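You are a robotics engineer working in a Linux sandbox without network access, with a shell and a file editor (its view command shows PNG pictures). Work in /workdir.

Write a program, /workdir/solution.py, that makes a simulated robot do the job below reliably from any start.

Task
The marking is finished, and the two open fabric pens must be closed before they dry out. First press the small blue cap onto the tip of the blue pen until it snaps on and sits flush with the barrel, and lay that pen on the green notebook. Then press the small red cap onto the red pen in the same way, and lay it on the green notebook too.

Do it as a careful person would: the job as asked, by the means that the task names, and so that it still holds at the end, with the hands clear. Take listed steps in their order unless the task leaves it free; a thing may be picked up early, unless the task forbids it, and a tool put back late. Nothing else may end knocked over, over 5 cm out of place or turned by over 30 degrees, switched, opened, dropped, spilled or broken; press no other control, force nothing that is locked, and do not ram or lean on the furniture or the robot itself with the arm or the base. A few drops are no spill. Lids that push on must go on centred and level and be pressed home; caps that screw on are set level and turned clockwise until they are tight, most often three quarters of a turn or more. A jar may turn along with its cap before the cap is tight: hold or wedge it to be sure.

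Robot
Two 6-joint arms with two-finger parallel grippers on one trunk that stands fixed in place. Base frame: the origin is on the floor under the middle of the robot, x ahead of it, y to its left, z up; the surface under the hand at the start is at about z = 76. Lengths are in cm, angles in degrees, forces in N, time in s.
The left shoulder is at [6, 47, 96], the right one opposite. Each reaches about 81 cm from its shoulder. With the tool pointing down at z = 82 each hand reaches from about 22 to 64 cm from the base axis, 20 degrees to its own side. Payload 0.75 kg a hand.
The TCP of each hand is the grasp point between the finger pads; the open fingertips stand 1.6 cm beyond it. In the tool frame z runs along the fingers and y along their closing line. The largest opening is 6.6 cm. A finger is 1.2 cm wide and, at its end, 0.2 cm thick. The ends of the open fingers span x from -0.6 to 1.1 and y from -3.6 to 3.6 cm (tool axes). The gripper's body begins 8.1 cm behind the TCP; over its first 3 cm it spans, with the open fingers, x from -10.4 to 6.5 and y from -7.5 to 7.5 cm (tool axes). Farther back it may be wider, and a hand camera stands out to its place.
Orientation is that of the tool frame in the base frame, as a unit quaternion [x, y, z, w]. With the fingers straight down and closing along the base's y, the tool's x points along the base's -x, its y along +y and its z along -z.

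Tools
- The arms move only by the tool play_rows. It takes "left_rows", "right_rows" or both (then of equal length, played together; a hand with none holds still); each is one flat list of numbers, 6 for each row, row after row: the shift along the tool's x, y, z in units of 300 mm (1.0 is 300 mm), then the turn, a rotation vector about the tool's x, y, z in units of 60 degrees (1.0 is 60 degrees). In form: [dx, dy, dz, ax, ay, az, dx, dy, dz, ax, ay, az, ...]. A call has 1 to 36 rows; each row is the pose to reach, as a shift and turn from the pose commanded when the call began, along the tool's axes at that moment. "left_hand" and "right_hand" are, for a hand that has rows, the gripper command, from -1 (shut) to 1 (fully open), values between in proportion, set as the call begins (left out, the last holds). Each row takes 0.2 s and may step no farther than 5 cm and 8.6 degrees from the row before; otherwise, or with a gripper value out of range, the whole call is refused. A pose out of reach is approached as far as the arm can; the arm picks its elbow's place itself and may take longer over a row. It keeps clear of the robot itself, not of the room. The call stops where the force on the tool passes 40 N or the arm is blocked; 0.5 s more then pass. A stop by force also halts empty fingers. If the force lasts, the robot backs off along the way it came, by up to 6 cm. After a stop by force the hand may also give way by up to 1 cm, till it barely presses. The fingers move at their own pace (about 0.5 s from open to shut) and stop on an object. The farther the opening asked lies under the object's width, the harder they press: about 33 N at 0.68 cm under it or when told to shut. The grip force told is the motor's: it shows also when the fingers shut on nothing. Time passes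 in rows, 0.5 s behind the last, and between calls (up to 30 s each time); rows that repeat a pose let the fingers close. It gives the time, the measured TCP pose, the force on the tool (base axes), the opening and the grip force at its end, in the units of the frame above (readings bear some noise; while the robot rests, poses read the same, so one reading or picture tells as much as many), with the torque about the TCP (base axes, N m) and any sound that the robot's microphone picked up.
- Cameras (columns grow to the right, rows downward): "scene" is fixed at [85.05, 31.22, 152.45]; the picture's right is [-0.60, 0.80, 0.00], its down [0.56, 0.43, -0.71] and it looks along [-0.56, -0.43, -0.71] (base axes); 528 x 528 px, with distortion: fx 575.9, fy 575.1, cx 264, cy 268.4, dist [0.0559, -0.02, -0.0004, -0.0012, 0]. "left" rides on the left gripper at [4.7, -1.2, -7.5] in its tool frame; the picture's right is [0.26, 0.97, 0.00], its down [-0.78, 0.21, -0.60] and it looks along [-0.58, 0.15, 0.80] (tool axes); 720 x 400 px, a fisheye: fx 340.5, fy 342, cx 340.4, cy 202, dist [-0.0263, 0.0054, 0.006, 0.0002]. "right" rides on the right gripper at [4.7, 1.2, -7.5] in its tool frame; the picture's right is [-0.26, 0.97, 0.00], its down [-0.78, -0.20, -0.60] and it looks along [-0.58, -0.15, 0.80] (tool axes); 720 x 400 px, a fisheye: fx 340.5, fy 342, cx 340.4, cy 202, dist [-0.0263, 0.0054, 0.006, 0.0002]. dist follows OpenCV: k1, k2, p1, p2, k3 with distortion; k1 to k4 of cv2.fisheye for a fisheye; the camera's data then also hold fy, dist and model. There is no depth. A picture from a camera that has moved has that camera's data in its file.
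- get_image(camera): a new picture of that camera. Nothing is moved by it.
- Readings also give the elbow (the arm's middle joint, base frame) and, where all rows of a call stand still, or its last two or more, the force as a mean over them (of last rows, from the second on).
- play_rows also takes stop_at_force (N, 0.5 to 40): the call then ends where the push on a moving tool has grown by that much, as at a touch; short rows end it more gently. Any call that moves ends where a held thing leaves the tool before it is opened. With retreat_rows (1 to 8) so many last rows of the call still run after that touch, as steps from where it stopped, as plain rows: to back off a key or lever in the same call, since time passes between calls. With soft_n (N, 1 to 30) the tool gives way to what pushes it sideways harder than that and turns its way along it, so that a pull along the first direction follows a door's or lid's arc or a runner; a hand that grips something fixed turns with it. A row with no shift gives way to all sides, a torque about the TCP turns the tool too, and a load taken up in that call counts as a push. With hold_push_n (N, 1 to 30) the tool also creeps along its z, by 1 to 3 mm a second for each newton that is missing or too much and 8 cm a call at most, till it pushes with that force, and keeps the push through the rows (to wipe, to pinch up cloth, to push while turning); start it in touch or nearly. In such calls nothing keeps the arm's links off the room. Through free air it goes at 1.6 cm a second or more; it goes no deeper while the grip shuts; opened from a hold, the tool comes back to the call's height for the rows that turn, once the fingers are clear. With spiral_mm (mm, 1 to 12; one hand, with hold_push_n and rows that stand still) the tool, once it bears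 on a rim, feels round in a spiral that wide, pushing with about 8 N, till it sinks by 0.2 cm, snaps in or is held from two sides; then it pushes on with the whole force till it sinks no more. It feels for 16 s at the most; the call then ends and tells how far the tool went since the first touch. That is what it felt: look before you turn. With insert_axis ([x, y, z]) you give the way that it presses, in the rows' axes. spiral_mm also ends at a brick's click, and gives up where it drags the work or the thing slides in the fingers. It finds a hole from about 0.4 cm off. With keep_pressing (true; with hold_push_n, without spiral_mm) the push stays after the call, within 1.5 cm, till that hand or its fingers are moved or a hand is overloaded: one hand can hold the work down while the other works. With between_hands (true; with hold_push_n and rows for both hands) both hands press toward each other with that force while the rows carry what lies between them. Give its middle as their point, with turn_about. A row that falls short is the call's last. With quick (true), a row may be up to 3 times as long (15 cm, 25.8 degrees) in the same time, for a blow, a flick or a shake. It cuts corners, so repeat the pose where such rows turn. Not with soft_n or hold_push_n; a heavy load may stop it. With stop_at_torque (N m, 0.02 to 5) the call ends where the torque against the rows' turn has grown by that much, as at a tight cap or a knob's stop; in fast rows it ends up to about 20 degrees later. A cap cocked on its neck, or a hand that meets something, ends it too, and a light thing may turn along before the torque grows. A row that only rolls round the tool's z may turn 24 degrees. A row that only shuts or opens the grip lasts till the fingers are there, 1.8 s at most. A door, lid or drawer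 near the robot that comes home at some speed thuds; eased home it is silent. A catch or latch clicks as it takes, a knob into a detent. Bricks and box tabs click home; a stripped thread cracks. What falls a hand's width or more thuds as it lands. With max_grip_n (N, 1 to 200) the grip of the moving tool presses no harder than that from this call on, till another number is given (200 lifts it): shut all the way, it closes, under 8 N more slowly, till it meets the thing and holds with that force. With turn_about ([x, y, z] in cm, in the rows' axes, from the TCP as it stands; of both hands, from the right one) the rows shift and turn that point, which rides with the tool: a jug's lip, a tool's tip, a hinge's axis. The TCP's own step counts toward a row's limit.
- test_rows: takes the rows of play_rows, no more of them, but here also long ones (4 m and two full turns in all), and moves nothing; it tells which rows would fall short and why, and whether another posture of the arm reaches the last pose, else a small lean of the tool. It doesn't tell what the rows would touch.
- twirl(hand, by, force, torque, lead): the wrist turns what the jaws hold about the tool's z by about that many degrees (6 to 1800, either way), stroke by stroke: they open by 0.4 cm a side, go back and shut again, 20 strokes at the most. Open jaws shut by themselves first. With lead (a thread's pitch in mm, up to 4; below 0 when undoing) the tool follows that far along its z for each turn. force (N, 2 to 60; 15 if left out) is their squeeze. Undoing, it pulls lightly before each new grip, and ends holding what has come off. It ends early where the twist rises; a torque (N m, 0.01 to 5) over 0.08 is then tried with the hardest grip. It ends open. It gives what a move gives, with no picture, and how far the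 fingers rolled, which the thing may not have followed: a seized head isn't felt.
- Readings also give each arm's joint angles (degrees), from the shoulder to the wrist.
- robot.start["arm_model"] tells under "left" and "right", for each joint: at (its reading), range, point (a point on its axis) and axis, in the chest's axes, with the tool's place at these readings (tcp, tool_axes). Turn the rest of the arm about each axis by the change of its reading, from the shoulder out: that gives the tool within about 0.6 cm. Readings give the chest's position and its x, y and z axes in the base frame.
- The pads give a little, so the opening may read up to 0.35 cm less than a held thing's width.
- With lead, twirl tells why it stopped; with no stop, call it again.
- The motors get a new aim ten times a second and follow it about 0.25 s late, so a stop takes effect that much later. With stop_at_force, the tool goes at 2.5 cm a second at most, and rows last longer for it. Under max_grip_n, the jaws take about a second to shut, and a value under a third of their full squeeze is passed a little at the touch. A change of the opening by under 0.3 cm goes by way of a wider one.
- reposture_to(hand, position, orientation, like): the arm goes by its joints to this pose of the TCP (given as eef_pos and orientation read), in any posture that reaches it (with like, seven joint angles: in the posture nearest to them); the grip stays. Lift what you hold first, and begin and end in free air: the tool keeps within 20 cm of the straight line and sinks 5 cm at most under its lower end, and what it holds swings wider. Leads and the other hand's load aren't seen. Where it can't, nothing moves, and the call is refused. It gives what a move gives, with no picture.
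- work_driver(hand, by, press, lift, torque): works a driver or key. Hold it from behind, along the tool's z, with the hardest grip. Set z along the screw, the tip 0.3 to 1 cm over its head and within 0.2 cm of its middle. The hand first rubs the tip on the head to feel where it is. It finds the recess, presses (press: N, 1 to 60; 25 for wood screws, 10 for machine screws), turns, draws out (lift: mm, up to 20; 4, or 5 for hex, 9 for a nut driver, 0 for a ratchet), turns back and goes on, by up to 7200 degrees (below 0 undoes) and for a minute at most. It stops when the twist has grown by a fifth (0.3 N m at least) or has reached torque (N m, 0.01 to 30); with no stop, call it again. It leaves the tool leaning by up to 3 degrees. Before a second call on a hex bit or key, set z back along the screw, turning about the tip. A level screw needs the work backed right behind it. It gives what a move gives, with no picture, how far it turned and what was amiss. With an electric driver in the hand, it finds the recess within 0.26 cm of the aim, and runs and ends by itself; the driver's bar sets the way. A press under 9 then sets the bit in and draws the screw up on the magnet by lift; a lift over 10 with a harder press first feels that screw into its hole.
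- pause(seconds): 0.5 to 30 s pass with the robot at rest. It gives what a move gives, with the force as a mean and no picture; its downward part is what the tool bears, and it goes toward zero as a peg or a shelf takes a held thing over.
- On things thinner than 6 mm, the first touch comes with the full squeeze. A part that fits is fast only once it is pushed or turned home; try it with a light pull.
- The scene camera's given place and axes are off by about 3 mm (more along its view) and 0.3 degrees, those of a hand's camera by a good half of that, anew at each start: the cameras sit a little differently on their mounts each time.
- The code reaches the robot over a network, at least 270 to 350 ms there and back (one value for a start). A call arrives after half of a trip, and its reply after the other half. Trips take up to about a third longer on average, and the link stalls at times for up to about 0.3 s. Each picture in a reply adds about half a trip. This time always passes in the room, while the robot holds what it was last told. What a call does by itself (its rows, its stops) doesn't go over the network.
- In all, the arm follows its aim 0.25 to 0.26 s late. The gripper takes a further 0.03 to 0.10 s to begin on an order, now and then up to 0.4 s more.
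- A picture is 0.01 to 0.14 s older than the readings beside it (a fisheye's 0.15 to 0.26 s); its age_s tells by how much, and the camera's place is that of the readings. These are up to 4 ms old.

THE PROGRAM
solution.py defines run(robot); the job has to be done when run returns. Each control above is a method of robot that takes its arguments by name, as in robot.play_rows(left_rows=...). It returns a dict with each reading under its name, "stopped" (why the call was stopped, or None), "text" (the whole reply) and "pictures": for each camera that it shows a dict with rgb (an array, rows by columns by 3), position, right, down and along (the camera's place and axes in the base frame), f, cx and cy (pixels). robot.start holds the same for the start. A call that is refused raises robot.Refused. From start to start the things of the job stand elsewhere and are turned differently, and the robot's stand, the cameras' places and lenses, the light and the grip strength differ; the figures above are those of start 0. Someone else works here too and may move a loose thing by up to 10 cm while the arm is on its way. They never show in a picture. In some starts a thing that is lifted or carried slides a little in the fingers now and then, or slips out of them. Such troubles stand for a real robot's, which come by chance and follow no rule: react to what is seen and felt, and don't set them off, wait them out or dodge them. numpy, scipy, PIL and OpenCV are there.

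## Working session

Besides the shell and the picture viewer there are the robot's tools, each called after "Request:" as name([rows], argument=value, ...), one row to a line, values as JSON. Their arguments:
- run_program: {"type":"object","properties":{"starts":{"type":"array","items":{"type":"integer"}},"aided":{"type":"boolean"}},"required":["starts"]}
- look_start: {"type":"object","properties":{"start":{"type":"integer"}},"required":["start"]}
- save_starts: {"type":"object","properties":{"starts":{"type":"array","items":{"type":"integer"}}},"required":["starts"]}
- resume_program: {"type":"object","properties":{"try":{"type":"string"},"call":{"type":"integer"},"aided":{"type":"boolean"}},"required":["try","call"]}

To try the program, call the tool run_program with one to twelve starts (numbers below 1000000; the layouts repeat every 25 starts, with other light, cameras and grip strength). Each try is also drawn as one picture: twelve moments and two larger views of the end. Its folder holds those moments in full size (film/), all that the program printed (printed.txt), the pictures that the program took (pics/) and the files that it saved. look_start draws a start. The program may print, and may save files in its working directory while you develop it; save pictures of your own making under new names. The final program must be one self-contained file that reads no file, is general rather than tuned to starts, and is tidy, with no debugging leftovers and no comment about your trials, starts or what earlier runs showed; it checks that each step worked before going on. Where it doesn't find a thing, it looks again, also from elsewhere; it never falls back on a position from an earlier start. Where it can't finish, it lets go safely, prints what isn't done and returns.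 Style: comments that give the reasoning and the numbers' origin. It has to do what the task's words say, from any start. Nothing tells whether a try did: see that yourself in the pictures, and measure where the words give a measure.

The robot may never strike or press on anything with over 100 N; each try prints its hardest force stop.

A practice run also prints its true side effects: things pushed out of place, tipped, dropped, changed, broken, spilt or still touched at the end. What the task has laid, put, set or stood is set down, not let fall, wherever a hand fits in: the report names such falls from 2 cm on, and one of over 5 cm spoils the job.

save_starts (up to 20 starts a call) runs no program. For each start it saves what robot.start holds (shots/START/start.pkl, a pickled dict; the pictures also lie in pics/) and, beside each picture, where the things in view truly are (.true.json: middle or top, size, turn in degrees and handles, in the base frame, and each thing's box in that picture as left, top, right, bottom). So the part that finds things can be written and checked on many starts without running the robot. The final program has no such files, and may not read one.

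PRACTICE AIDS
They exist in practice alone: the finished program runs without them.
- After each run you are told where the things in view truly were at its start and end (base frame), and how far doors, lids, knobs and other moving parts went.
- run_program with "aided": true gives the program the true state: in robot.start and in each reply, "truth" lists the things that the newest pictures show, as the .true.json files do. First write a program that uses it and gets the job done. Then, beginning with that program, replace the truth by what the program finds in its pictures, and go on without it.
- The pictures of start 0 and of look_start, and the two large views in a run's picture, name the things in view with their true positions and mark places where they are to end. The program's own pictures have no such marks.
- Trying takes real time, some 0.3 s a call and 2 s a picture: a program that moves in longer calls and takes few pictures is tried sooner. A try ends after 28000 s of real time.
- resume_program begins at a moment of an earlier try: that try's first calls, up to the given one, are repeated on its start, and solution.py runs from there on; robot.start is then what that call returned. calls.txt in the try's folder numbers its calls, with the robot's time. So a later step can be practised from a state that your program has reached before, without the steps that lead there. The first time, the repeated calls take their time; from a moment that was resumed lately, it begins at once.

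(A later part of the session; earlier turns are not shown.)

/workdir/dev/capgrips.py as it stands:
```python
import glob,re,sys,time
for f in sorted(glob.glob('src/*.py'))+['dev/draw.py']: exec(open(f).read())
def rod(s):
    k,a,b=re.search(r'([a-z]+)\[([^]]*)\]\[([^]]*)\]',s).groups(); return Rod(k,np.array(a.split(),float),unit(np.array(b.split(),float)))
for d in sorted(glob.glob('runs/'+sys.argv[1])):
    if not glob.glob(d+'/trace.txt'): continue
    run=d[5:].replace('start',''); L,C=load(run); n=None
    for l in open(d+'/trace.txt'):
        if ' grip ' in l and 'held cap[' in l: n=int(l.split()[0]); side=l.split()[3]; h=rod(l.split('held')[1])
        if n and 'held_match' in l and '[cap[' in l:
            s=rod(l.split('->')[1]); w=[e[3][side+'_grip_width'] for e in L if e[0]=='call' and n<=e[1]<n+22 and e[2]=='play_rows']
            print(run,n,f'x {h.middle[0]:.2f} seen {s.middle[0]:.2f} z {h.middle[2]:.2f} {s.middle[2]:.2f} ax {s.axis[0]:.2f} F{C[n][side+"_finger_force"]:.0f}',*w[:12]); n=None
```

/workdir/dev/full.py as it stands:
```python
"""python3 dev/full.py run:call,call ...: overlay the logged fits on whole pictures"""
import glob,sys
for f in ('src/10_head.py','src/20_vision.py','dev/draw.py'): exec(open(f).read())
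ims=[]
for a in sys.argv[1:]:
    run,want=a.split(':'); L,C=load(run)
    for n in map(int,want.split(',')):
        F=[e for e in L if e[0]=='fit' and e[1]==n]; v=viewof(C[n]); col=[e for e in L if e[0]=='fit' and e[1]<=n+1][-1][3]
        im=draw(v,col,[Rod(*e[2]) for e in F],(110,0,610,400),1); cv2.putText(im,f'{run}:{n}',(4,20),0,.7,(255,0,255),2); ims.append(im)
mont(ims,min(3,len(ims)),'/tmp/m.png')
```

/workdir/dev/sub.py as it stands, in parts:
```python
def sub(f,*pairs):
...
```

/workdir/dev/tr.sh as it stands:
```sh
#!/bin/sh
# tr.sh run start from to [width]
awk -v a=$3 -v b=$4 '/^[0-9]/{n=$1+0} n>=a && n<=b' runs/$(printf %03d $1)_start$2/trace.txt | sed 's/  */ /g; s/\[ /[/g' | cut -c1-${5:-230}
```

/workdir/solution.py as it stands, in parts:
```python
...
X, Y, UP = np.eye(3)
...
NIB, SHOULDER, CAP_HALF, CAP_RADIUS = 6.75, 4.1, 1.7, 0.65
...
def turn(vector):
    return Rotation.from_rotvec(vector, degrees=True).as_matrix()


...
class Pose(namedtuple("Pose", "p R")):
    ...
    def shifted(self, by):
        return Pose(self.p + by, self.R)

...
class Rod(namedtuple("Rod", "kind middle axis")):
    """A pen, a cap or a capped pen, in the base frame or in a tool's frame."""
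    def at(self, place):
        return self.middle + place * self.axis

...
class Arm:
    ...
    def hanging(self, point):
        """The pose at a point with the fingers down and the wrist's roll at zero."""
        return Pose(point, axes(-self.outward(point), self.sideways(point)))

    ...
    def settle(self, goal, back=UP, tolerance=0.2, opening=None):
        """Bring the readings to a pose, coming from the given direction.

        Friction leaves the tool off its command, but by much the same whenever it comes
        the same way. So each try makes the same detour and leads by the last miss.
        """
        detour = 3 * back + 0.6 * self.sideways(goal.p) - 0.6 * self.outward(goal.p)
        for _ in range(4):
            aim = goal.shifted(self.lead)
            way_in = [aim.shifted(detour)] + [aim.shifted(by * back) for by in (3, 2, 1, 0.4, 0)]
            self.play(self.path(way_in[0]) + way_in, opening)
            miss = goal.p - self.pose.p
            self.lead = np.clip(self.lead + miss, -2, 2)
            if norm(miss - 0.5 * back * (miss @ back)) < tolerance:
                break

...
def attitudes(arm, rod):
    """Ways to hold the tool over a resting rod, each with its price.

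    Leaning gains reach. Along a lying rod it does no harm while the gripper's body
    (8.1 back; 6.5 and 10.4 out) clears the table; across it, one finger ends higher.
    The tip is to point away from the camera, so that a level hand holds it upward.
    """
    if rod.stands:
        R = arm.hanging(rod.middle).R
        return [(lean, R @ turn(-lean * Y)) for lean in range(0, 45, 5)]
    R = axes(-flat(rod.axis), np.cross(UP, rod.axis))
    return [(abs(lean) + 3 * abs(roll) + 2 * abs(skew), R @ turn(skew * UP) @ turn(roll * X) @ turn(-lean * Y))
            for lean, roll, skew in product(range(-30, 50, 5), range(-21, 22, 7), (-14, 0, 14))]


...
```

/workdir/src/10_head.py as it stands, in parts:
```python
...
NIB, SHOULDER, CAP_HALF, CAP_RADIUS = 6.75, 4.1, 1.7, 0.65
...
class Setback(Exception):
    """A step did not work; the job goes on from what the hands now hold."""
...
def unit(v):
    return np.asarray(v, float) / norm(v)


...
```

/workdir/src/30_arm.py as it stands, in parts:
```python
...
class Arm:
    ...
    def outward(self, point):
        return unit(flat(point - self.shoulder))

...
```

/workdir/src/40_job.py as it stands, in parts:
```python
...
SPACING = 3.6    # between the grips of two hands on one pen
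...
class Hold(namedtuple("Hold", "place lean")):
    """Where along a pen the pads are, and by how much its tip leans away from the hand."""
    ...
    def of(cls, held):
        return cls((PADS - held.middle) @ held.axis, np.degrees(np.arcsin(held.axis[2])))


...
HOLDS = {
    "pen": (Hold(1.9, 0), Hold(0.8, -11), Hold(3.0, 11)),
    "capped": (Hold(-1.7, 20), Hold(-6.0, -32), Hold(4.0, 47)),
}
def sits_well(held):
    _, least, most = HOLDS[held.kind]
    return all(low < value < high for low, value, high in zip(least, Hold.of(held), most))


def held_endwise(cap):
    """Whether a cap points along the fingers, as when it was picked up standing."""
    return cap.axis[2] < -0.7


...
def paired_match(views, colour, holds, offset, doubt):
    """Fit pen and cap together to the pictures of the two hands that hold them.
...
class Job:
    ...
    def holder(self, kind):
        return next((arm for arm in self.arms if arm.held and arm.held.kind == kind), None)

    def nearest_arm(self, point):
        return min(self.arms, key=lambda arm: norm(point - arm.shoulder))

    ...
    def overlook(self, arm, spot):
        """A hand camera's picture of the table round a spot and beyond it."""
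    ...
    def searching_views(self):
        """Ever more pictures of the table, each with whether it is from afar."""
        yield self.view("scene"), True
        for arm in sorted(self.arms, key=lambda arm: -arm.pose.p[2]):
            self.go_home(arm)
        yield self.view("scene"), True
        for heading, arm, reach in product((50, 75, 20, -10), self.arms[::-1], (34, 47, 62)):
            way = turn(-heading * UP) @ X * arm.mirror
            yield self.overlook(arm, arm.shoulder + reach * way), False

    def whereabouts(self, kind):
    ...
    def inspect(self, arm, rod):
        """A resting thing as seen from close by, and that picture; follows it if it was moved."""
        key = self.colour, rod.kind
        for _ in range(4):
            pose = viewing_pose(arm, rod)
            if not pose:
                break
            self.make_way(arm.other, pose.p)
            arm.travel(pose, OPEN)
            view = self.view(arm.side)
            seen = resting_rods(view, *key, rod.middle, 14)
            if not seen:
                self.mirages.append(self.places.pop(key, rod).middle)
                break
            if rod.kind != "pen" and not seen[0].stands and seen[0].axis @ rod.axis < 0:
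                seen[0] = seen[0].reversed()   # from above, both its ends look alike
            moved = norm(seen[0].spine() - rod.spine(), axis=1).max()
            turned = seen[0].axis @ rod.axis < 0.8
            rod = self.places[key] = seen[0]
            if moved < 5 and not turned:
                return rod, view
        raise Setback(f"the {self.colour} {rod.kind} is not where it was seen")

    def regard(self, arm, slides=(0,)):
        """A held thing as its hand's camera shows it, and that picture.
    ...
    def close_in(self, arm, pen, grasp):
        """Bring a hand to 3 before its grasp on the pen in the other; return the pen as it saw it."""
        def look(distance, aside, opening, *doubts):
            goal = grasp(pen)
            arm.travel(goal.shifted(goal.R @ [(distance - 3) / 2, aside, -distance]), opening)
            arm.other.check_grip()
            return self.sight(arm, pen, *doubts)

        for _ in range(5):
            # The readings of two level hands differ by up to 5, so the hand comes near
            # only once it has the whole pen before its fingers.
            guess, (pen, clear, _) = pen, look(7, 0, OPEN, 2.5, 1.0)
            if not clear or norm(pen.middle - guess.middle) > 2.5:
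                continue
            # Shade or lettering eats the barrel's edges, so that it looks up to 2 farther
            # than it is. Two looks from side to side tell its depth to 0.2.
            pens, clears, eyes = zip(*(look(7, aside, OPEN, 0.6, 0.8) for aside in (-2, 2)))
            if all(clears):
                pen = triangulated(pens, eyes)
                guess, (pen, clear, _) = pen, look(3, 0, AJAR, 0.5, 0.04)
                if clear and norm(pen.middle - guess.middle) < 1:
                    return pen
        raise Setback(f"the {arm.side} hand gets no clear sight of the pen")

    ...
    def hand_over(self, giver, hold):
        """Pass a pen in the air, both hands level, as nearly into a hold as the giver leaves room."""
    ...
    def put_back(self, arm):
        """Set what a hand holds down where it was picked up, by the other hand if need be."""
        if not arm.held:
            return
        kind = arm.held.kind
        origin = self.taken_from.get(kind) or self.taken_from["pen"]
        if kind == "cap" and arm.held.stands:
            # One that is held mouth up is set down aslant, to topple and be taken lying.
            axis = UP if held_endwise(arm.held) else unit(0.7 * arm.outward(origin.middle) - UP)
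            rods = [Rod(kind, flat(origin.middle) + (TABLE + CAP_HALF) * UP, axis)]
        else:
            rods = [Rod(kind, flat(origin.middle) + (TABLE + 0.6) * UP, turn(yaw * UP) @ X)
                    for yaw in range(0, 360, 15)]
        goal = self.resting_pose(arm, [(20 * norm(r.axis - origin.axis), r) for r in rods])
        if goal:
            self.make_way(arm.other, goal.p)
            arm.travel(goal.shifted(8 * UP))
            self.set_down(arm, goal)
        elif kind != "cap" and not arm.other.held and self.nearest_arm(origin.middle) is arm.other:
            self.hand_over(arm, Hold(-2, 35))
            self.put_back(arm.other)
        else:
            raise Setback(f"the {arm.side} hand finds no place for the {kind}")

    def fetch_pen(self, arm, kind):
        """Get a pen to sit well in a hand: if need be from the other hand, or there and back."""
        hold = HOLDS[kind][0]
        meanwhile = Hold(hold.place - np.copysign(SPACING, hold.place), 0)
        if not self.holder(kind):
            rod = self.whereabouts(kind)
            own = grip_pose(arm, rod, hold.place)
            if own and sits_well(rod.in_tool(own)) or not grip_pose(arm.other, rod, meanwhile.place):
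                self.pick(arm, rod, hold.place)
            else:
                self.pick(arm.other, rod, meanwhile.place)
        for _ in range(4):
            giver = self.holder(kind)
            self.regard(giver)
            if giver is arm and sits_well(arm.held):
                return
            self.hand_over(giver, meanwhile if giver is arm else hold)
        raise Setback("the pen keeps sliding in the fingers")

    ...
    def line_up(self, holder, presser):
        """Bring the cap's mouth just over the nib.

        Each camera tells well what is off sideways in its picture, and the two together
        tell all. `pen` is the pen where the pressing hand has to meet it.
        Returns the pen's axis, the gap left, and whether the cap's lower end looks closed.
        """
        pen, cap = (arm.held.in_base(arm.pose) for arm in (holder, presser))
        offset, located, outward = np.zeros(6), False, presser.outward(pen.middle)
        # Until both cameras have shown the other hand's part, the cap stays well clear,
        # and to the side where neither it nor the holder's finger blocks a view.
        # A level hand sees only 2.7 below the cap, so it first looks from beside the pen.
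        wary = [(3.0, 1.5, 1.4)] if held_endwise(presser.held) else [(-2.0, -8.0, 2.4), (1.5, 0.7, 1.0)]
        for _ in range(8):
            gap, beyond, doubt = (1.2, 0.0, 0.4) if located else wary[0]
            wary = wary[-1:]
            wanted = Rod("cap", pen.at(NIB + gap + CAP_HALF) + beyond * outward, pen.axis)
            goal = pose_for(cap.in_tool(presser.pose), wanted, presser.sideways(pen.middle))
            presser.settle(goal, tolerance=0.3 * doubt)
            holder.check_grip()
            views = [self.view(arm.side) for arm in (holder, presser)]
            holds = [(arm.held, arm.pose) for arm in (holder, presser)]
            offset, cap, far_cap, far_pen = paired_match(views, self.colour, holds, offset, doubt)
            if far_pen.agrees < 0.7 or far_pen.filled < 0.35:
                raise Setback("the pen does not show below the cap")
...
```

```bash
cd /workdir && python3 dev/capgrips.py '01[0123]*' 2>&1 | tail -50
```

```text
010_2 23 x 0.27 seen 0.21 z 1.55 1.54 ax 0.00 F33 1.18 1.18 1.18 1.15 1.15 1.15 1.15 1.15 1.15 1.15 1.15 1.15
010_3 24 x 0.17 seen 0.13 z 1.45 1.37 ax 0.02 F33 1.15 1.15 1.15 1.15 1.15 1.15 1.15 1.15 1.15 1.15 1.15 1.15
010_4 25 x 0.21 seen 0.17 z 1.54 1.51 ax 0.03 F28 1.17 1.17 1.17 1.17 1.17 1.17 1.17 1.17 1.17 1.17 1.17 1.17
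010_4 145 x 0.17 seen 0.15 z 1.36 1.30 ax 0.02 F28 1.17 1.17 1.17 1.17 1.17 1.17 1.17 1.17 1.17 1.17 1.17 1.17
010_5 32 x 0.27 seen 0.24 z 1.37 1.40 ax 0.05 F33 1.16 1.16 1.16 1.16 1.16 1.16 1.16 1.16 1.16 1.16 1.16 1.16
010_6 33 x 0.30 seen 0.33 z 1.51 1.54 ax 0.03 F24 1.19 1.19 1.19 1.19 1.19 1.19 1.19 1.19 1.19 1.19 1.19 1.19
010_6 133 x 0.09 seen 0.13 z 1.35 1.39 ax 0.03 F24 1.19 1.19 1.19 1.19 1.19 1.19 1.19 1.19 1.19 1.19 1.19 1.19
010_7 31 x 0.43 seen 0.39 z 1.56 1.51 ax 0.03 F26 1.18 1.18 1.18 1.18 1.18 1.18 1.18 1.18 1.18 1.18 1.18 1.18
010_7 123 x 0.31 seen 0.33 z 1.58 1.61 ax 0.02 F26 1.18 1.18 1.18 1.18 1.18 1.18 1.18 1.18 1.18 1.18 1.18 1.18
011_10 22 x 0.12 seen 0.03 z 1.54 1.53 ax 0.00 F25 1.07 1.07 1.07 1.07 1.07 1.07 1.07 1.07 1.07 1.07 1.07 1.07
011_2 24 x 0.34 seen 0.30 z 1.59 1.59 ax -0.01 F33 1.18 1.18 1.18 1.18 1.18 1.18 1.15 1.15 1.15 1.15 1.15 1.15
011_2 116 x 0.19 seen 0.16 z 1.63 1.67 ax -0.01 F33 1.18 1.18 1.18 1.18 1.18 1.18 1.18 1.18 1.18 1.18 1.18 1.18
011_3 24 x 0.21 seen 0.19 z 1.52 1.48 ax -0.00 F33 1.15 1.15 1.15 1.15 1.15 1.15 1.15 1.15 1.15 1.15 1.15 1.15
011_3 115 x 0.25 seen 0.29 z 1.51 1.60 ax -0.01 F34 1.15 1.15 1.15 1.15 1.15 1.15 1.15 1.15 1.15 1.15 1.15 1.15
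011_8 27 x 0.21 seen 0.23 z 1.48 1.57 ax 0.04 F24 1.18 1.18 1.18 1.18 1.18 1.18 1.18 1.18 1.18 1.18 1.18 1.18
011_9 31 x 0.18 seen 0.16 z 1.50 1.48 ax -0.03 F21 1.17 1.17 1.17 1.17 1.17 1.17 1.17 1.17 1.17 1.17 1.17 1.17
011_9 144 x 0.29 seen 0.23 z 1.49 1.50 ax -0.01 F21 1.17 1.2 1.2 1.2 1.2 1.2 1.2 1.2 1.2 1.2 1.2 1.2
012_10 26 x 0.38 seen 0.36 z 1.66 1.70 ax -0.00 F25 1.19 1.19 1.19 1.19 1.19 1.19 1.19 1.19 1.19 1.19 1.19 1.19
012_10 166 x 0.16 seen 0.11 z 1.34 1.32 ax -0.02 F25 1.0 0.99 0.98 0.98 0.98 0.98 0.98 0.98 0.97 0.97 0.97 0.97
012_11 29 x 0.36 seen 0.44 z 1.54 1.60 ax -0.22 F29 1.17 1.17 1.17 1.17 1.17 1.17 1.17 1.17 1.17 1.17 1.17 1.17
012_12 25 x 0.33 seen 0.33 z 1.31 1.26 ax -0.02 F24 1.17 1.17 1.17 1.17 1.17 1.17 1.17 1.17 1.17 1.17 1.17 1.17
012_13 27 x 0.19 seen 0.20 z 1.57 1.56 ax 0.03 F32 1.16 1.16 1.16 1.16 1.16 1.16 1.16 1.16 1.16 1.16 1.16 1.16
012_14 24 x 0.12 seen 0.13 z 1.31 1.30 ax -0.01 F31 1.15 1.15 1.15 1.15 1.15 1.15 1.15 1.15 1.15 1.15 1.15 1.15
012_8 30 x 0.24 seen 0.27 z 1.38 1.47 ax 0.03 F24 1.18 1.18 1.18 1.18 1.18 1.18 1.18 1.18 1.18 1.18 1.18 1.18
013_11 27 x 0.22 seen 0.23 z 1.36 1.45 ax -0.21 F29 1.17 1.17 1.17 1.17 1.17 1.17 1.17 1.17 1.17 1.17 1.17 1.17
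013_11 119 x 0.11 seen 0.25 z 1.23 1.39 ax -0.04 F29 1.17 1.17 1.17 1.17 1.17 1.17 1.17 1.17 1.17 1.17 1.17 1.17
013_12 29 x 0.32 seen 0.34 z 1.55 1.52 ax -0.01 F24 1.17 1.17 1.17 1.17 1.17 1.17 1.17 1.17 1.17 1.17 1.17 1.17
013_12 139 x 0.13 seen 0.19 z 1.57 1.60 ax -0.02 F24 1.17 1.17 1.17 1.17 1.17 1.17 1.17 1.17 1.17 1.17 1.17 1.17
013_13 29 x 0.35 seen 0.70 z 1.61 1.81 ax -0.29 F32 1.16 1.16 1.16 1.16 1.16 1.16 1.16 1.16 1.16 1.16 1.16 1.16
013_13 131 x 0.18 seen 0.50 z 1.53 1.87 ax -0.28 F32 1.16 1.16 1.16 1.16 1.16 1.16 1.16 1.16 1.16 1.16 1.16 1.16
013_14 26 x 0.31 seen 0.35 z 1.43 1.52 ax -0.02 F31 1.17 1.17 1.17 1.17 1.17 1.17 1.17 1.17 1.17 1.17 1.17 1.17
013_14 139 x 0.38 seen 0.79 z 1.61 1.58 ax -0.40 F31 1.19 1.19 1.19 1.19 1.19 1.19 1.19 1.19 1.19 1.19 1.19 1.19
013_14 257 x 0.15 seen 0.42 z 1.40 1.48 ax -0.35 F31 1.17 1.17 1.17 1.17 1.17 1.17 1.17 1.17 1.17 1.17 1.17 1.17
013_15 27 x 0.14 seen 0.18 z 1.41 1.42 ax -0.01 F21 1.15 1.15 1.15 1.15 1.15 1.15 1.15 1.15 1.15 1.15 1.15 1.15
013_15 123 x 0.31 seen 0.36 z 1.59 1.62 ax -0.01 F21 1.18 1.18 1.18 1.18 1.18 1.18 1.18 1.18 1.18 1.18 1.18 1.18
013_16 29 x 0.16 seen 0.18 z 1.37 1.43 ax 0.01 F24 1.19 1.19 1.19 1.19 1.16 1.16 1.16 1.16 1.16 1.16 1.16 1.16
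013_16 129 x 0.47 seen 0.44 z 1.65 1.68 ax 0.01 F24 1.16 1.16 1.16 1.16 1.16 1.16 1.16 1.16 1.16 1.16 1.16 1.16
013_17 32 x 0.32 seen 0.32 z 1.42 1.49 ax 0.03 F34 1.17 1.17 1.17 1.17 1.17 1.17 1.17 1.17 1.17 1.17 1.17 1.17
013_17 138 x 0.19 seen 0.20 z 1.43 1.45 ax 0.03 F33 1.17 1.17 1.17 1.17 1.17 1.17 1.17 1.17 1.17 1.17 1.17 1.17
013_5 94 x 0.36 seen 0.39 z 1.71 1.82 ax 0.01 F33 1.16 1.16 1.16 1.16 1.16 1.16 1.16 1.16 1.16 1.16 1.16 1.16
013_5 216 x 0.08 seen 0.26 z 1.38 1.79 ax -0.23 F33 1.16 1.16 1.16 1.16 1.16 1.16 1.16 1.16 1.16 1.16 1.16 1.16
013_8 33 x 0.23 seen 0.30 z 1.38 1.57 ax 0.04 F24 1.18 1.18 1.18 1.18 1.18 1.18 1.18 1.18 1.18 1.18 1.18 1.18
013_8 131 x 0.09 seen 0.16 z 1.32 1.45 ax 0.04 F24 1.18 1.18 1.18 1.18 1.18 1.18 1.18 1.18 1.18 1.18 1.18 1.18
```

```bash
cd /workdir && dev/tr.sh 18 26 120 136 230; cat dev/calls.py; python3 dev/calls.py 018_26 right 122 135
```

```text
121 196s resting_rods view121 red cap [31.09 -1.94 77.66] 14 -> [cap[31.17 -1.38 77.58][-0.02 -0.02 1. ]] 
122 199s settle right P[31.33 -1.08 81.58]z[0. 0. -1.]x[-0.48 -0.88 0. ] -> None at [31.52 -0.92 81.84] lead [-0.12 -0.27 -0.83]
123 199s sight right cap[31.17 -1.38 77.58][-0.02 -0.02 1. ] 0.60 0.30 -> [cap[31.18 -1.45 77.53][-0.04 -0.03 1. ], True, [28.15 -4.52 89.35]] a1.00 f0.99
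127 208s settle right P[31.32 -1.16 79.03]z[0. 0. -1.]x[-0.48 -0.88 0. ] -> None at [31.47 -0.91 79.15] lead [-0.17 -0.3 -0.82]
128 210s grip right cap[31.18 -1.45 77.53][-0.04 -0.03 1. ] -> None held cap[0.61 0. 1.53][0.03 0. -1. ] w1.13
 TRUE [('red fab', [29.3, 26.2, 84.3], 48.0, 90), ('pen cap', [34.0, -18.4, 102.5], -102.0, 4)]
131 215s held_match view131 cap[0.61 0. 1.53][0.03 0. -1. ] -> [cap[0.7 -0.12 1.62][0.03 0. -1. ] a1.00 f0.99 c22.1, False] gain 0.2
 TRUE [('red fab', [33.5, -17.7, 89.3], -69.0, 0), ('pen cap', [33.9, -18.4, 102.5], -102.0, 4)]
133 220s held_match view133 pen[2.23 0. 1.4 ][-1. 0. -0.] -> [pen[2.02 0.22 1.4 ][-1. -0. -0.03] a1.00 f0.94 c94.9, False] gain 1.7
134 223s settle right P[35.91 -16.31 102.48]z[-0.01 -0.01 -1. ]x[-0.7 -0.72 0.01] -> None at [35.74 -16.64 102.49] lead [0. 0.03 -0.83]
 TRUE [('pen cap', [35.1, -17.7, 101.1], -103.0, 1)]
 TRUE [('red fab', [33.5, -17.7, 89.4], -69.0, 0)]
136 223s paired_match 1.40 -> [-0.75 0.3 -1. -0.02 -0.04 -0. ] a0.98 f0.60 a0.96 f0.96 OFF [1.71 0.1 0.08] gap 3.58 ang [2.41 -0.24 0.06]
 !! 137 ['heard: thud', 'stopped in row 4 (right hand): the held thing left the tool; the commanded pose is now the measured one']
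"""python3 dev/calls.py run side a b"""
import glob,sys
for f in ('src/10_head.py','src/20_vision.py','dev/draw.py'): exec(open(f).read())
L,C=load(sys.argv[1]); h=sys.argv[2]
for a,b in zip(sys.argv[3::2],sys.argv[4::2]):
  for e in L:
    if e[0]=='call' and int(a)<=e[1]<=int(b) and e[2]!='get_image':
        r=e[3]; print(e[1],r['t'],np.array(r[h+'_eef_pos']),'F',np.array(r[h+'_force']),'w',r[h+'_grip_width'],r[h+'_finger_force'],np.array(r[h+'_joint angles']),r.get('heard',''),r['stopped'] or '')
  print()
122 198.7 [31.52 -0.92 81.84] F [0.  2.5 4.6] w 3.98 0.2 [61.  43.3  0.  70.1  0.2 65.9  0. ]  
124 201.6 [31.09 -1.27 78.87] F [-4.3 -6.9  4.7] w 3.98 0.1 [61.2 45.3  0.  72.5  0.2 61.9  0.2]  
125 203.8 [31.27 -1.3  78.74] F [-10.4 -17.    3.6] w 3.98 0.1 [61.  45.8  0.  71.8  0.2 62.5  0. ]  
126 206.0 [31.51 -1.12 79.36] F [-5.9 -9.9  4. ] w 3.98 0.0 [60.8 45.6  0.  71.   0.2 63.4 -0.1]  
127 208.2 [31.47 -0.91 79.15] F [-0.6  0.8  4.5] w 3.98 0.0 [61.  45.8  0.  70.9  0.2 62.7  0. ]  
128 210.2 [31.5  -0.94 79.07] F [1.4 2.4 6.2] w 1.13 32.6 [61.  45.9  0.  71.   0.1 62.5  0. ]  
129 212.0 [31.01 -1.65 84.66] F [-2.  -2.  -9.8] w 1.13 33.2 [61.1 41.2  0.  68.4  0.2 72.5  0.1]  
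130 214.6 [ 34.68 -17.22 103.77] F [10.2 11.5  2. ] w 1.13 32.9 [45.9 12.4  0.  78.2  0.4 92.1 -0.4]  
132 220.0 [ 34.64 -17.3  103.84] F [7.6 8.  1.1] w 1.13 33.1 [45.8 12.2  0.  78.3  0.4 92.1 -0.4]  
134 223.2 [ 35.74 -16.64 102.49] F [2.9 2.3 5.6] w 1.1 33.1 [45.3 12.8  0.  80.1  0.5 86.9 -0.3]  
```

```bash
cd /workdir && dev/tr.sh 18 26 137 200 200 | grep -v "^ *TRUE" | head -40
```

```text
137 227s settle right P[33.99 -16.69 100.04]z[0.04 0.01 -1. ]x[-0.69 -0.73 -0.03] RAISED Setback('the right hand has lost what it held')
Trying again: the right hand has lost what it held.
140 230s resting_rods view140 red cap [37.19 -1.93 77.63] 65 -> [] 
143 237s resting_rods view143 red cap [37.19 -1.93 77.63] 65 -> [cap[-5.78 38.7 76.49][0.79 -0.61 -0.05]] 
145 239s overlook right [27.86 -20.97 96.03] -> view145 
145 239s resting_rods view145 red cap [37.19 -1.93 77.63] 65 -> [] 
147 241s overlook right [36.22 -11.02 96.03] -> view147 
147 241s resting_rods view147 red cap [37.19 -1.93 77.63] 65 -> [] 
149 244s overlook right [45.86 0.47 96.03] -> view149 
149 244s resting_rods view149 red cap [37.19 -1.93 77.63] 65 -> [] 
151 246s overlook left [27.86 20.93 96.03] -> view151 
151 246s resting_rods view151 red cap [37.19 -1.93 77.63] 65 -> [] 
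154 250s overlook left [36.22 10.98 96.03] -> view154 
154 250s resting_rods view154 red cap [37.19 -1.93 77.63] 65 -> [cap[49.16 7.84 76.7 ][-0.84 0.54 -0.02]] 
155 250s held_match view155 pen[2.23 0. 1.4 ][-1. 0. -0.] -> [pen[1.96 0.21 1.37][-1. 0. -0.06] a1.00 f0.99 c44.9, False] gain 3.8
158 258s held_match view158 pen[2.23 0. 1.4 ][-1. 0. -0.] -> [pen[2.05 0.17 1.43][-1. 0.01 -0.05] a1.00 f0.98 c85.3, False] gain 3.2
160 264s sight right pen[37.15 0.48 96.86][-0.02 0.06 1. ] 2.50 1.00 -> [pen[35.67 0.34 97.51][-0.09 0.06 0.99], True, [27.64 -12.31 89.67]] a1.00 f0.89
162 266s sight right pen[35.67 0.34 97.51][-0.09 0.06 0.99] 0.60 0.80 -> [pen[35.69 0.42 97.5 ][-0.1 0.03 0.99], True, [28.39 -12.89 90.13]] a1.00 f0.90
164 269s sight right pen[35.67 0.34 97.51][-0.09 0.06 0.99] 0.60 0.80 -> [pen[35.9 0.31 97.65][-0.1 0.06 0.99], True, [25.23 -11.01 89.48]] a1.00 f0.88
166 271s sight right pen[35.24 -0.38 97.13][-0.06 0.1 0.99] 0.50 0.04 -> [pen[35.27 -0.32 97.4 ][-0.06 0.1 0.99], True, [27.79 -9.86 90.41]] a1.00 f0.87
168 276s settle right P[35.02 -0.96 96.08]z[0.55 0.83 -0.05]x[0.06 -0.1 -0.99] -> None at [34.95 -0.96 96.15] lead [0.62 0.19 -0.32]
169 278s grip right pen[35.27 -0.32 97.4 ][-0.06 0.1 0.99] -> None held pen[-1.35 0. 0.57][-1. 0. -0.] w0.89
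172 286s hand_over left [1.90, 0] -> None 
173 286s held_match view173 pen[-1.35 0. 0.57][-1. 0. -0.] -> [pen[-1.22 -0.02 0.78][-1. -0.01 0.02] a0.99 f0.97 c82.8, False] gain 1.1
175 289s held_match view175 pen[-1.35 0. 0.57][-1. 0. -0.] -> [pen[-1.24 -0.07 0.78][-1. -0.01 0.02] a0.99 f0.97 c89.6, False] gain 0.7
178 296s sight left pen[36.67 0.05 95.95][0.02 0.02 1. ] 2.50 1.00 -> [pen[39.12 0.44 96. ][0.01 -0.01 1. ], True, [26.91 12.03 91.83]] a1.00 f0.83
180 298s sight left pen[39.12 0.44 96. ][0.01 -0.01 1. ] 0.60 0.80 -> [pen[39.28 0.24 96.05][-0.01 -0. 1. ], True, [27.8 11.37 92.2 ]] a1.00 f0.81
182 300s sight left pen[39.12 0.44 96. ][0.01 -0.01 1. ] 0.60 0.80 -> [pen[39.01 -0.06 96.06][0.01 -0.01 1. ], True, [31.11 13.37 92.21]] a1.00 f0.79
184 302s sight left pen[38.24 1.26 95.18][0.01 -0.02 1. ] 0.50 0.04 -> [pen[38.2 1.22 95.05][0.01 -0.02 1. ], True, [30.77 9.9 93.43]] a1.00 f0.75
186 308s settle left P[37.89 1.68 97.31]z[0.55 -0.83 -0.02]x[-0.01 0.02 -1. ] -> None at [37.97 1.69 97.22] lead [0.08 -0.29 -0.62]
187 310s grip left pen[38.2 1.22 95.05][0.01 -0.02 1. ] -> None held pen[2.16 0. 0.46][-1. 0. 0.02] w0.91
191 319s hand_over right [-1.70, 0] -> None 
192 319s held_match view192 pen[2.16 0. 0.46][-1. 0. 0.02] -> [pen[2.27 0.1 0.61][-1. 0.01 0.01] a1.00 f0.94 c85.9, False] gain 0.6
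194 321s held_match view194 pen[2.16 0. 0.46][-1. 0. 0.02] -> [pen[2.25 0.09 0.61][-1. 0.01 0.01] a1.00 f0.93 c85.0, False] gain 0.6
197 328s sight right pen[37.07 0.19 94.49][0.03 -0.01 1. ] 2.50 1.00 -> [pen[35.86 -0.44 96.08][-0.01 -0.03 1. ], True, [27.13 -11.79 86.99]] a1.00 f0.88
199 330s sight right pen[35.86 -0.44 96.08][-0.01 -0.03 1. ] 0.60 0.80 -> [pen[35.91 -0.24 96.16][-0.02 -0.05 1. ], True, [27.99 -13.05 87.02]] a1.00 f0.89
```

```bash
cd /workdir && python3 dev/full.py 018_26:145,147,149,151,154,143
```

```text
(no output)
```

View /tmp/m.png

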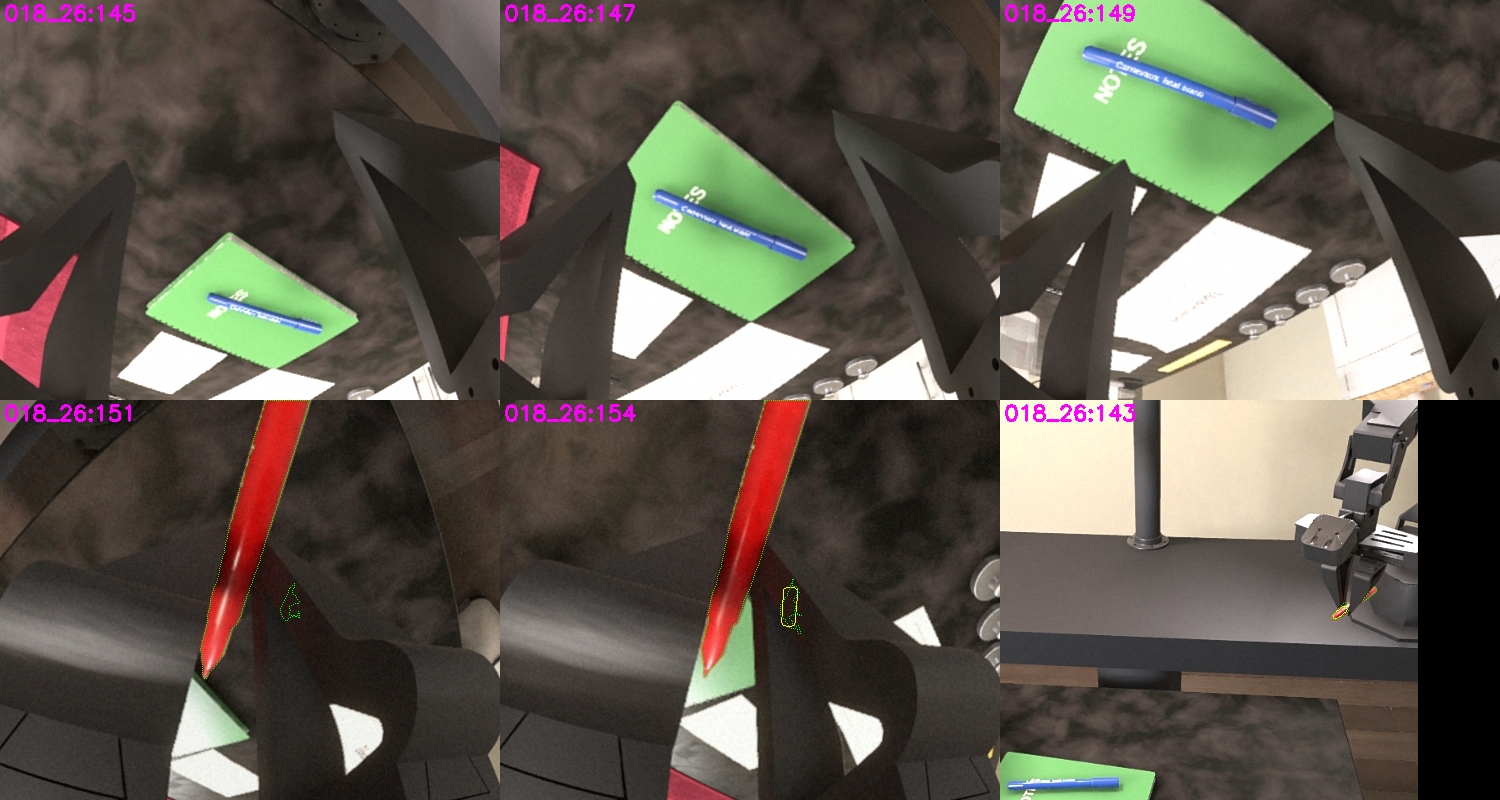

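```bash
cd /workdir && cp solution.py dev/solution_run018.py && cat > /tmp/e.py <<'EOF'
exec(open('dev/sub.py').read())
sub('a','''    The tip is to point away from the camera, so that a level hand holds it upward.
    """
    if rod.stands:
        R = arm.hanging(rod.middle).R
        return [(lean, R @ turn(-lean * Y)) for lean in range(0, 45, 5)]
''','''    The tip is to point away from the camera, so that a level hand holds it upward.
    """
    if rod.stands:
        # In line with the pads, which are 1 wide, a cap that is 0.5 off gets squeezed out.
        R = arm.hanging(rod.middle).R
        return [(2 * abs(lean - 20), R @ turn(-lean * Y)) for lean in range(0, 45, 5)]
''',
'''        the same way. So each try makes the same detour and leads by the last miss.
        """''','''        the same way. So each try makes the same detour and leads by the misses so far.
        """''',
'''        for _ in range(4):
            aim = goal.shifted(self.lead)''','''        for gain in (1.0, 0.7, 0.5, 0.5, 0.5):   # later misses are mostly chance
            aim = goal.shifted(self.lead)''',
'''np.clip(self.lead + miss, -2, 2)''','''np.clip(self.lead + gain * miss, -2, 2)''')
sub('j','''    return cap.axis[2] < -0.7''','''    return cap.axis[2] < -0.65''',
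'''        for heading, arm, reach in product((50, 75, 20, -10), self.arms[::-1], (34, 47, 62)):
            way = turn(-heading * UP) @ X * arm.mirror
            yield self.overlook(arm, arm.shoulder + reach * way), False
''','''        first = self.nearest_arm(self.site)
        for arm in sorted((first, first.other), key=lambda arm: bool(arm.held)):
            self.put_back(arm)   # shut fingers hide most of the picture
            for heading, reach in product((50, 75, 20, -10), (34, 47, 62)):
                way = turn(-heading * UP) @ X * arm.mirror
                yield self.overlook(arm, arm.shoulder + reach * way), False
''',
'''        hold = HOLDS[kind][0]
        meanwhile''','''        hold, _, most = HOLDS[kind]
        meanwhile''',
'''        for _ in range(4):
            giver = self.holder(kind)
            self.regard(giver)
            if giver is arm and sits_well(arm.held):
                return
            self.hand_over(giver, meanwhile if giver is arm else hold)
''','''        for _ in range(5):
            giver = self.holder(kind)
            self.regard(giver)
            if giver is arm and sits_well(arm.held):
                return
            if giver is arm:
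                self.hand_over(giver, meanwhile)
            elif kind == "pen" and Hold.of(giver.held).place + SPACING > most.place:
                self.hand_over(giver, Hold(1.3 - NIB, 0))   # by the tail, so the giver can move down
            else:
                self.hand_over(giver, hold)
''',
('''        # Until both cameras have shown the other hand's part''','''            wanted = Rod("cap", pen.at(NIB + gap'''),
'''        # Until both cameras have shown the other hand's part, the cap stays well clear. These
        # looks are (gap, offset outward, doubt); the nib shows only within 1.6 of where it is
        # expected. A level hand sees only 2.7 below the cap, so it looks from beside the pen.
        wary = (3.0 if held_endwise(presser.held) else 1.5, 0.6, 1.0)
        looks = [(3.0, beyond, 1.4) for beyond in (0, -2.5, 2.5, -5)]
        if not held_endwise(presser.held):
            looks = [(-2.0, -8.0, 2.4)]
        for _ in range(10):
            gap, beyond, doubt = looks.pop(0)
''')
EOF
python3 /tmp/e.py; cat dev/sub.py; grep -n "def line_up" -A42 src/40_job.py
```

```text
def sub(f,*pairs):
    f={'h':'src/10_head.py','v':'src/20_vision.py','a':'src/30_arm.py','j':'src/40_job.py'}.get(f,f); s=open(f).read()
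    for a,b in zip(pairs[::2],pairs[1::2]):
        if isinstance(a,tuple):
            assert s.count(a[0])==1,(f,a,s.count(a[0])); i=s.index(a[0]); j=s.index(a[1],i+1); s=s[:i]+b+s[j:]
        else:
            assert s.count(a)==1,(f,a,s.count(a)); s=s.replace(a,b)
    open(f,'w').write(s)
406:    def line_up(self, holder, presser):
407-        """Bring the cap's mouth just over the nib.
408-
409-        Each camera tells well what is off sideways in its picture, and the two together
410-        tell all. `pen` is the pen where the pressing hand has to meet it.
411-        Returns the pen's axis, the gap left, and whether the cap's lower end looks closed.
412-        """
413-        pen, cap = (arm.held.in_base(arm.pose) for arm in (holder, presser))
414-        offset, located, outward = np.zeros(6), False, presser.outward(pen.middle)
415-        # Until both cameras have shown the other hand's part, the cap stays well clear. These
416-        # looks are (gap, offset outward, doubt); the nib shows only within 1.6 of where it is
417-        # expected. A level hand sees only 2.7 below the cap, so it looks from beside the pen.
418-        wary = (3.0 if held_endwise(presser.held) else 1.5, 0.6, 1.0)
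419-        looks = [(3.0, beyond, 1.4) for beyond in (0, -2.5, 2.5, -5)]
420-        if not held_endwise(presser.held):
421-            looks = [(-2.0, -8.0, 2.4)]
422-        for _ in range(10):
423-            gap, beyond, doubt = looks.pop(0)
424-            wanted = Rod("cap", pen.at(NIB + gap + CAP_HALF) + beyond * outward, pen.axis)
425-            goal = pose_for(cap.in_tool(presser.pose), wanted, presser.sideways(pen.middle))
426-            presser.settle(goal, tolerance=0.3 * doubt)
427-            holder.check_grip()
428-            views = [self.view(arm.side) for arm in (holder, presser)]
429-            holds = [(arm.held, arm.pose) for arm in (holder, presser)]
430-            offset, cap, far_cap, far_pen = paired_match(views, self.colour, holds, offset, doubt)
431-            if far_pen.agrees < 0.7 or far_pen.filled < 0.35:
432-                raise Setback("the pen does not show below the cap")
433-            pen, located = far_pen.rod, far_cap.agrees > 0.8 and far_cap.filled > 0.2
434-            way = cap.at(-CAP_HALF) - pen.at(NIB)
435-            # The cone guides the cap from 0.35 off, and the soft arms yield a few degrees.
436-            if located and norm(across(way, pen.axis)) < 0.17 \
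437-                    and cap.axis @ pen.axis > np.cos(np.radians(4.5)):
438-                return pen.axis, way @ pen.axis, views[0].shows(self.colour, far_cap.rod.at(-CAP_HALF))
439-        raise Setback("the cap would not line up with the pen")
440-
441-    def press(self, holder, presser, axis, gap):
442-        """Push the cap down the pen's axis until it snaps; tell whether the nib went in.
443-
444-        The two arms act as a spring of 2.5 N for each cm by which the command leads.
445-        Friction takes up to 1 of that lead and the snap about 2; from 8 on the pen slides.
446-        A cap that sits a few degrees askew binds, so it is rocked while it is pushed.
447-        """
448-        apart = (presser.pose.p - holder.pose.p) @ axis
```

```bash
cd /workdir && cat > /tmp/e.py <<'EOF'
exec(open('dev/sub.py').read())
sub('j',('''        offset, located, outward = np.zeros(6)''','''            wanted = Rod("cap", pen.at(NIB + gap'''),
'''        offset, outward = np.zeros(6), presser.outward(pen.middle)
        # A look is (gap, offset outward, doubt). Until both cameras have shown the other
        # hand's part, the cap stays well clear. From above, the nib shows only in a strip
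        # 3 wide; a level hand sees only 2.7 below the cap, so it starts beside the pen.
        if held_endwise(presser.held):
            looks, wary = [(3.0, beyond, 1.4) for beyond in (0, -2.5, 2.5, -5)], (3.0, 0.6, 1.0)
        else:
            looks, wary = [(-2.0, -8.0, 2.4)], (1.5, 0.7, 1.0)
        for _ in range(10):
            gap, beyond, doubt = looks.pop(0)
''',
('''            offset, cap, far_cap, far_pen = paired_match''','''            way = cap.at(-CAP_HALF)'''),
'''            *fitted, far_cap, far_pen = paired_match(views, self.colour, holds, offset, doubt)
            if far_pen.agrees < 0.7 or far_pen.filled < 0.35:
                if looks:
                    continue
                raise Setback("the pen does not show below the cap")
            (offset, cap), pen = fitted, far_pen.rod
            located = far_cap.agrees > 0.8 and far_cap.filled > 0.2
            looks = [(1.2, 0.0, 0.4) if located else wary]
''',
'''            axis = UP if held_endwise(arm.held) else unit(0.7 * arm.outward(origin.middle) - UP)''',
'''            axis = UP if held_endwise(arm.held) else -unit(UP + 0.7 * arm.outward(origin.middle))''',
'''        if kind == "cap" and arm.held.stands:''','''        if origin.stands:''')
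EOF
python3 /tmp/e.py; grep -h "paired_match 0.40" runs/01[0-8]*/trace.txt | sed 's/.*-> \[//; s/\].*//' | awk '{printf "%.1f\n", .7*$1+.72*$2}' | sort -n | uniq -c | tr '\n' ';'
```

```text
      1 -2.6;      1 -2.4;      1 -2.2;      5 -2.1;      3 -2.0;      1 -1.9;      3 -1.8;     11 -1.7;      2 -1.6;      1 -1.5;      1 -1.4;      1 -1.3;      1 -1.2;      1 -1.1;      1 -1.0;      2 -0.9;      1 -0.8;     10 -0.7;      7 -0.6;      2 -0.5;      1 -0.4;      3 -0.3;      3 -0.2;      1 -0.0;      9 0.2;      2 0.3;      7 0.4;      2 0.5;      5 0.6;      8 0.7;      2 0.8;      1 0.9;      1 1.0;      3 1.1;      4 1.3;      2 1.6;      1 1.9;      1 2.3;      1 2.4;      5 3.1;      3 3.2;      3 3.4;
```

```bash
cd /workdir && cat > /tmp/e.py <<'EOF'
exec(open('dev/sub.py').read())
sub('j','(0, -2.5, 2.5, -5)], (3.0, 0.6, 1.0)','(-0.5, 2, -3, 4.5)], (3.0, 0.6, 1.0)')
EOF
python3 /tmp/e.py; cat dev/mock.py | head -120; (time python3 dev/mock.py 0 3:3) 2>&1 | tail -20
```

```text
"""Kinematic mock for logic tests: python3 dev/mock.py start [trouble seed]"""
import glob,sys
for f in sorted(glob.glob('src/*.py')): exec(open(f).read())
import pickle,json,os
V=os.environ.get('V')
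if V: exec(open('dev/trace.py').read())
np.set_printoptions(precision=2,suppress=True,linewidth=200)
class Mock:
    class Refused(Exception): pass
    def __init__(s,n,seed=None):
        s.start=st=pickle.load(open(f'shots/{n}/start.pkl','rb')); T=json.load(open(f'shots/{n}/pics/000_scene.true.json'))['things']
        s.rng=None if seed is None else np.random.default_rng(seed)
        s.cmd={h:Pose(np.array(st[h+'_eef_pos']),Rotation.from_quat(st[h+'_orientation']).as_matrix()) for h in('left','right')}; s.pose=dict(s.cmd)
        s.mount={h:(s.pose[h].R.T@(View(st['pictures'][h]).eye-s.pose[h].p),s.pose[h].R.T@View(st['pictures'][h]).R) for h in s.cmd}
        s.w={h:6.6 for h in s.cmd}; s.held={h:None for h in s.cmd}; s.o={}; s.t=0; s.pics=0; s.calls=0
        for c in('blue','red'):
            t=[t for t in T if c in t['name']][0]; a=np.radians(t['yaw']+90); s.o[c,'pen']=Rod('pen',np.array(t['centre']),np.array([np.cos(a),np.sin(a),0]))
        for c,t in zip(('red','blue'),sorted([t for t in T if 'cap' in t['name']],key=lambda t:t['centre'][0])): s.o[c,'cap']=Rod('cap',np.array(t['centre']),UP)
        t=[t for t in T if t['name']=='notebook'][0]; s.book=Book(np.array(t['centre']),turn((t['yaw']+90)*UP),BOOK_SIZE,0); s.rays={}; s.n=n
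        if s.rng: s.events={int(k):s.rng.choice(['drop','move','slide']) for k in s.rng.integers(2,170,3)}
        else: s.events={}
    def ground(s,p): return BOOK_TOP if s.book.margins(p[None])[0]>0 else TABLE
    def drop(s,k,far):
        r=s.o[k]; m=r.middle.copy(); ax=r.axis
        if far: m[:2]+=s.rng.normal(size=2)*4; ax=turn(s.rng.uniform(0,360)*UP)@X
        stands=r.kind=='cap' and ax[2]>.9
        m[2]=s.ground(m)+(1.7 if stands else .55)
        if not far and r.middle[2]-m[2]>1: print('FELL',k,r.middle[2]-m[2])
        s.o[k]=Rod(r.kind,m,UP if stands else unit(flat(ax)))
    def play_rows(s,**k):
        h='left' if 'left_rows' in k else 'right'; o='left' if h=='right' else 'right'; rows=np.reshape(k[h+'_rows'],(-1,6)); p,R=prev=s.cmd[h]; rep={'stopped':None,'text':'t:'}; s.calls+=1
        assert 1<=len(rows)<=36
        arm=Arm(s,s.start,h)
        for r in rows:
            c=Pose(p+R@r[:3]*30,R@turn(r[3:]*60))
            if np.linalg.norm(c.p-prev.p)>5 or np.linalg.norm(turn_vector(prev.R.T@c.R))>8.6: raise RuntimeError(('step',c.p-prev.p,turn_vector(prev.R.T@c.R)))
            w=arm.wrist(c); st=arm.forearm(c)[1]
            if st>59 or st<17 or not -105<w[1]<126 or abs(w[2])>175 and abs(w[1])>4 or np.abs(w-arm.wrist(prev)).max()>30 and abs(w[1])>4 and abs(arm.wrist(prev)[1])>4: print('KIN',s.calls,h,c.p,w,arm.wrist(prev),st)
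            prev=c
        s.cmd[h]=c; s.t+=.2*len(rows)+.85
        low=min((c.p+c.R@[x,y,1.6])[2] for x in(-.4,.9) for y in(-.7,.7)); s.pose[h]=c=c.shifted(UP*max(0,s.ground(c.p)-low))
        if s.held[h]:
            key,r=s.held[h]; s.o[key]=r.in_base(c)
            pen=s.o.get((key[0],'pen'))
            if key[1]=='cap':
                d=s.o[key].at(-CAP_HALF)-pen.at(SHOULDER); e=s.o[key].at(CAP_HALF)-pen.at(NIB)
                if s.o[key].axis@pen.axis<-.9:
                    if np.linalg.norm(across(e,pen.axis))<.6 and -4<e@pen.axis<0: s.pose[h]=c=c.shifted(-(e@pen.axis)*pen.axis); s.o[key]=r.in_base(c)
                elif np.linalg.norm(across(d,pen.axis))<.35 and -1<d@pen.axis<0:
                    rep['heard']='snap'; del s.o[key]; s.o[key[0],'pen']=pen._replace(kind='capped'); s.held[h]=None; s.held[o]=(s.held[o][0],s.held[o][1]._replace(kind='capped'))
        if h+'_hand' in k:
            w=3.3*(k[h+'_hand']+1); s.w[h]=w
            if w<.5:
                for key,r in s.o.items():
                    t=r.in_tool(c); sp=np.linspace(*t.spine()[[0,-1]],80)
                    if np.any((abs(sp[:,0]-.25)<.6)&(abs(sp[:,1])<1.4)&(sp[:,2]<1.55)&(sp[:,2]>-1)): s.held[h]=key,Rod(r.kind,across(t.middle,Y),unit(across(t.axis,Y))); s.w[h]=.9
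            elif s.held[h]:
                key=s.held[h][0]; s.held[h]=None
                if not(s.held[o] and s.held[o][0]==key): s.drop(key,False)
        e=s.events.pop(s.calls,None)
        if e in('drop','slide'):
            if s.held[h] and len(rows)>3 and h+'_hand' not in k and not (s.n==5 and e=='drop'):
                print('EVENT',e,s.calls,h,s.held[h][0],end=' ')
                key=s.held[h][0]
                if e=='drop': s.drop(key,True); s.held[h]=None; s.w[h]=0; rep['stopped']='left the hand'
                else: r=s.held[h][1]; s.held[h]=key,(r._replace(middle=r.middle-.5*r.axis) if r.kind=='cap' else Rod(r.kind,PADS+turn(-21*Y)@(r.middle-PADS),turn(-21*Y)@r.axis))
                print(s.o[key].middle,s.o[key].axis)
            else: s.events[s.calls+1]=e
        elif e=='move':
            d=turn(s.rng.uniform(0,360)*UP)@X*s.rng.uniform(3,10); free=[k for k,r in s.o.items() if r.middle[2]<78 and r.kind!='capped' and all(not x or x[0]!=k for x in s.held.values())]; i=s.rng.integers(len(free)+1)
            if i<len(free):
                if s.book.margins(s.o[free[i]].spine()+d).max()<-1: s.o[free[i]]=s.o[free[i]].changed(np.r_[d,0,0,0]); print('EVENT move',s.calls,free[i],d)
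            elif not any(r.kind=='capped' and r.middle[2]<79 for r in s.o.values()) and d[0]>0: s.book=s.book._replace(middle=s.book.middle+d); print('EVENT book',s.calls,d)
        for a in s.cmd: rep.update({a+'_eef_pos':list(s.pose[a].p),a+'_orientation':Rotation.from_matrix(s.pose[a].R).as_quat(),a+'_grip_width':s.w[a]})
        rep['t']=s.t; return rep
    def get_image(s,camera):
        pic=dict(s.start['pictures'][camera]); s.pics+=1; s.t+=.5
        if camera!='scene':
            P=s.pose[camera]; e,R=s.mount[camera]; pic['position']=P.p+P.R@e; pic['right'],pic['down'],pic['along']=(P.R@R).T
        v=View(pic); H,W=v.rgb.shape[:2]
        if camera not in s.rays: yy,xx=np.mgrid[:H,:W]; s.rays[camera]=v.rays(np.c_[xx.ravel(),yy.ravel()])@v.R
        rays=s.rays[camera]@v.R.T; im=np.full((H*W,3),90,np.uint8)
        im[(rays[:,2]<0)&(s.book.margins(v.eye+rays*((BOOK_TOP-v.eye[2])/rays[:,2:]))>0)]=(110,200,110)
        for (c,_),r in sorted(s.o.items(),key=lambda kv:-np.linalg.norm(kv[1].middle-v.eye)):
            d=r.spine()-v.eye; n=np.linalg.norm(d,axis=1); i=np.flatnonzero((rays@(d/n[:,None]).T>np.cos(1.1/n)).any(1))
            if len(i): im[i[clearance(v.eye,rays[i],r)<0]]=(40,70,170) if c=='blue' else (220,50,50)
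            if len(i) and r.kind=='cap' and (v.eye-r.at(-1.7))@r.axis<0: im[i[clearance(v.eye,rays[i],r,[MOUTH])<-.03]]=10
        pic['rgb']=im.reshape(H,W,3); return {'pictures':{camera:pic},'text':'taken','stopped':None}
if __name__=='__main__':
  for a in sys.argv[1:]:
    m=Mock(*map(int,a.split(':'))); print('=====',a); run(m)
    ok=len(m.o)==2 and all(m.book.margins(r.spine()).min()>0 and r.middle[2]<78.2 for r in m.o.values())
    print('OK' if ok else 'FAILED',f't {m.t:.0f} calls {m.calls} pics {m.pics}',[round(float(m.book.margins(r.spine()).min()),1) for r in m.o.values()])
FELL ('blue', 'pen') 1.6641831551367403
FELL ('red', 'pen') 1.6547836649865957
Both pens are capped and lie on the notebook.
OK t 266 calls 127 pics 49 [3.5, 3.5]
===== 3:3
EVENT drop 16 right ('blue', 'cap') [ 34.75 -13.83  76.55] [-0.91  0.41  0.  ]
Trying again: the right hand has lost what it held.
EVENT slide 32 right ('blue', 'cap') [ 32.48  -6.85 102.38] [-0.   -0.01 -1.  ]
Trying again: the nib has not gone into the cap.
FELL ('blue', 'cap') 1.2541494849770771
FELL ('blue', 'pen') 1.6757525915858622
EVENT drop 151 left ('red', 'pen') [28.72 -0.71 76.55] [-0.1 -1.   0. ]
Trying again: the left hand has lost what it held.
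FELL ('red', 'pen') 1.1364030934521878
Both pens are capped and lie on the notebook.
OK t 383 calls 187 pics 63 [3.2, 2.9]

real	1m0.602s
user	1m15.815s
sys	0m1.477s
```

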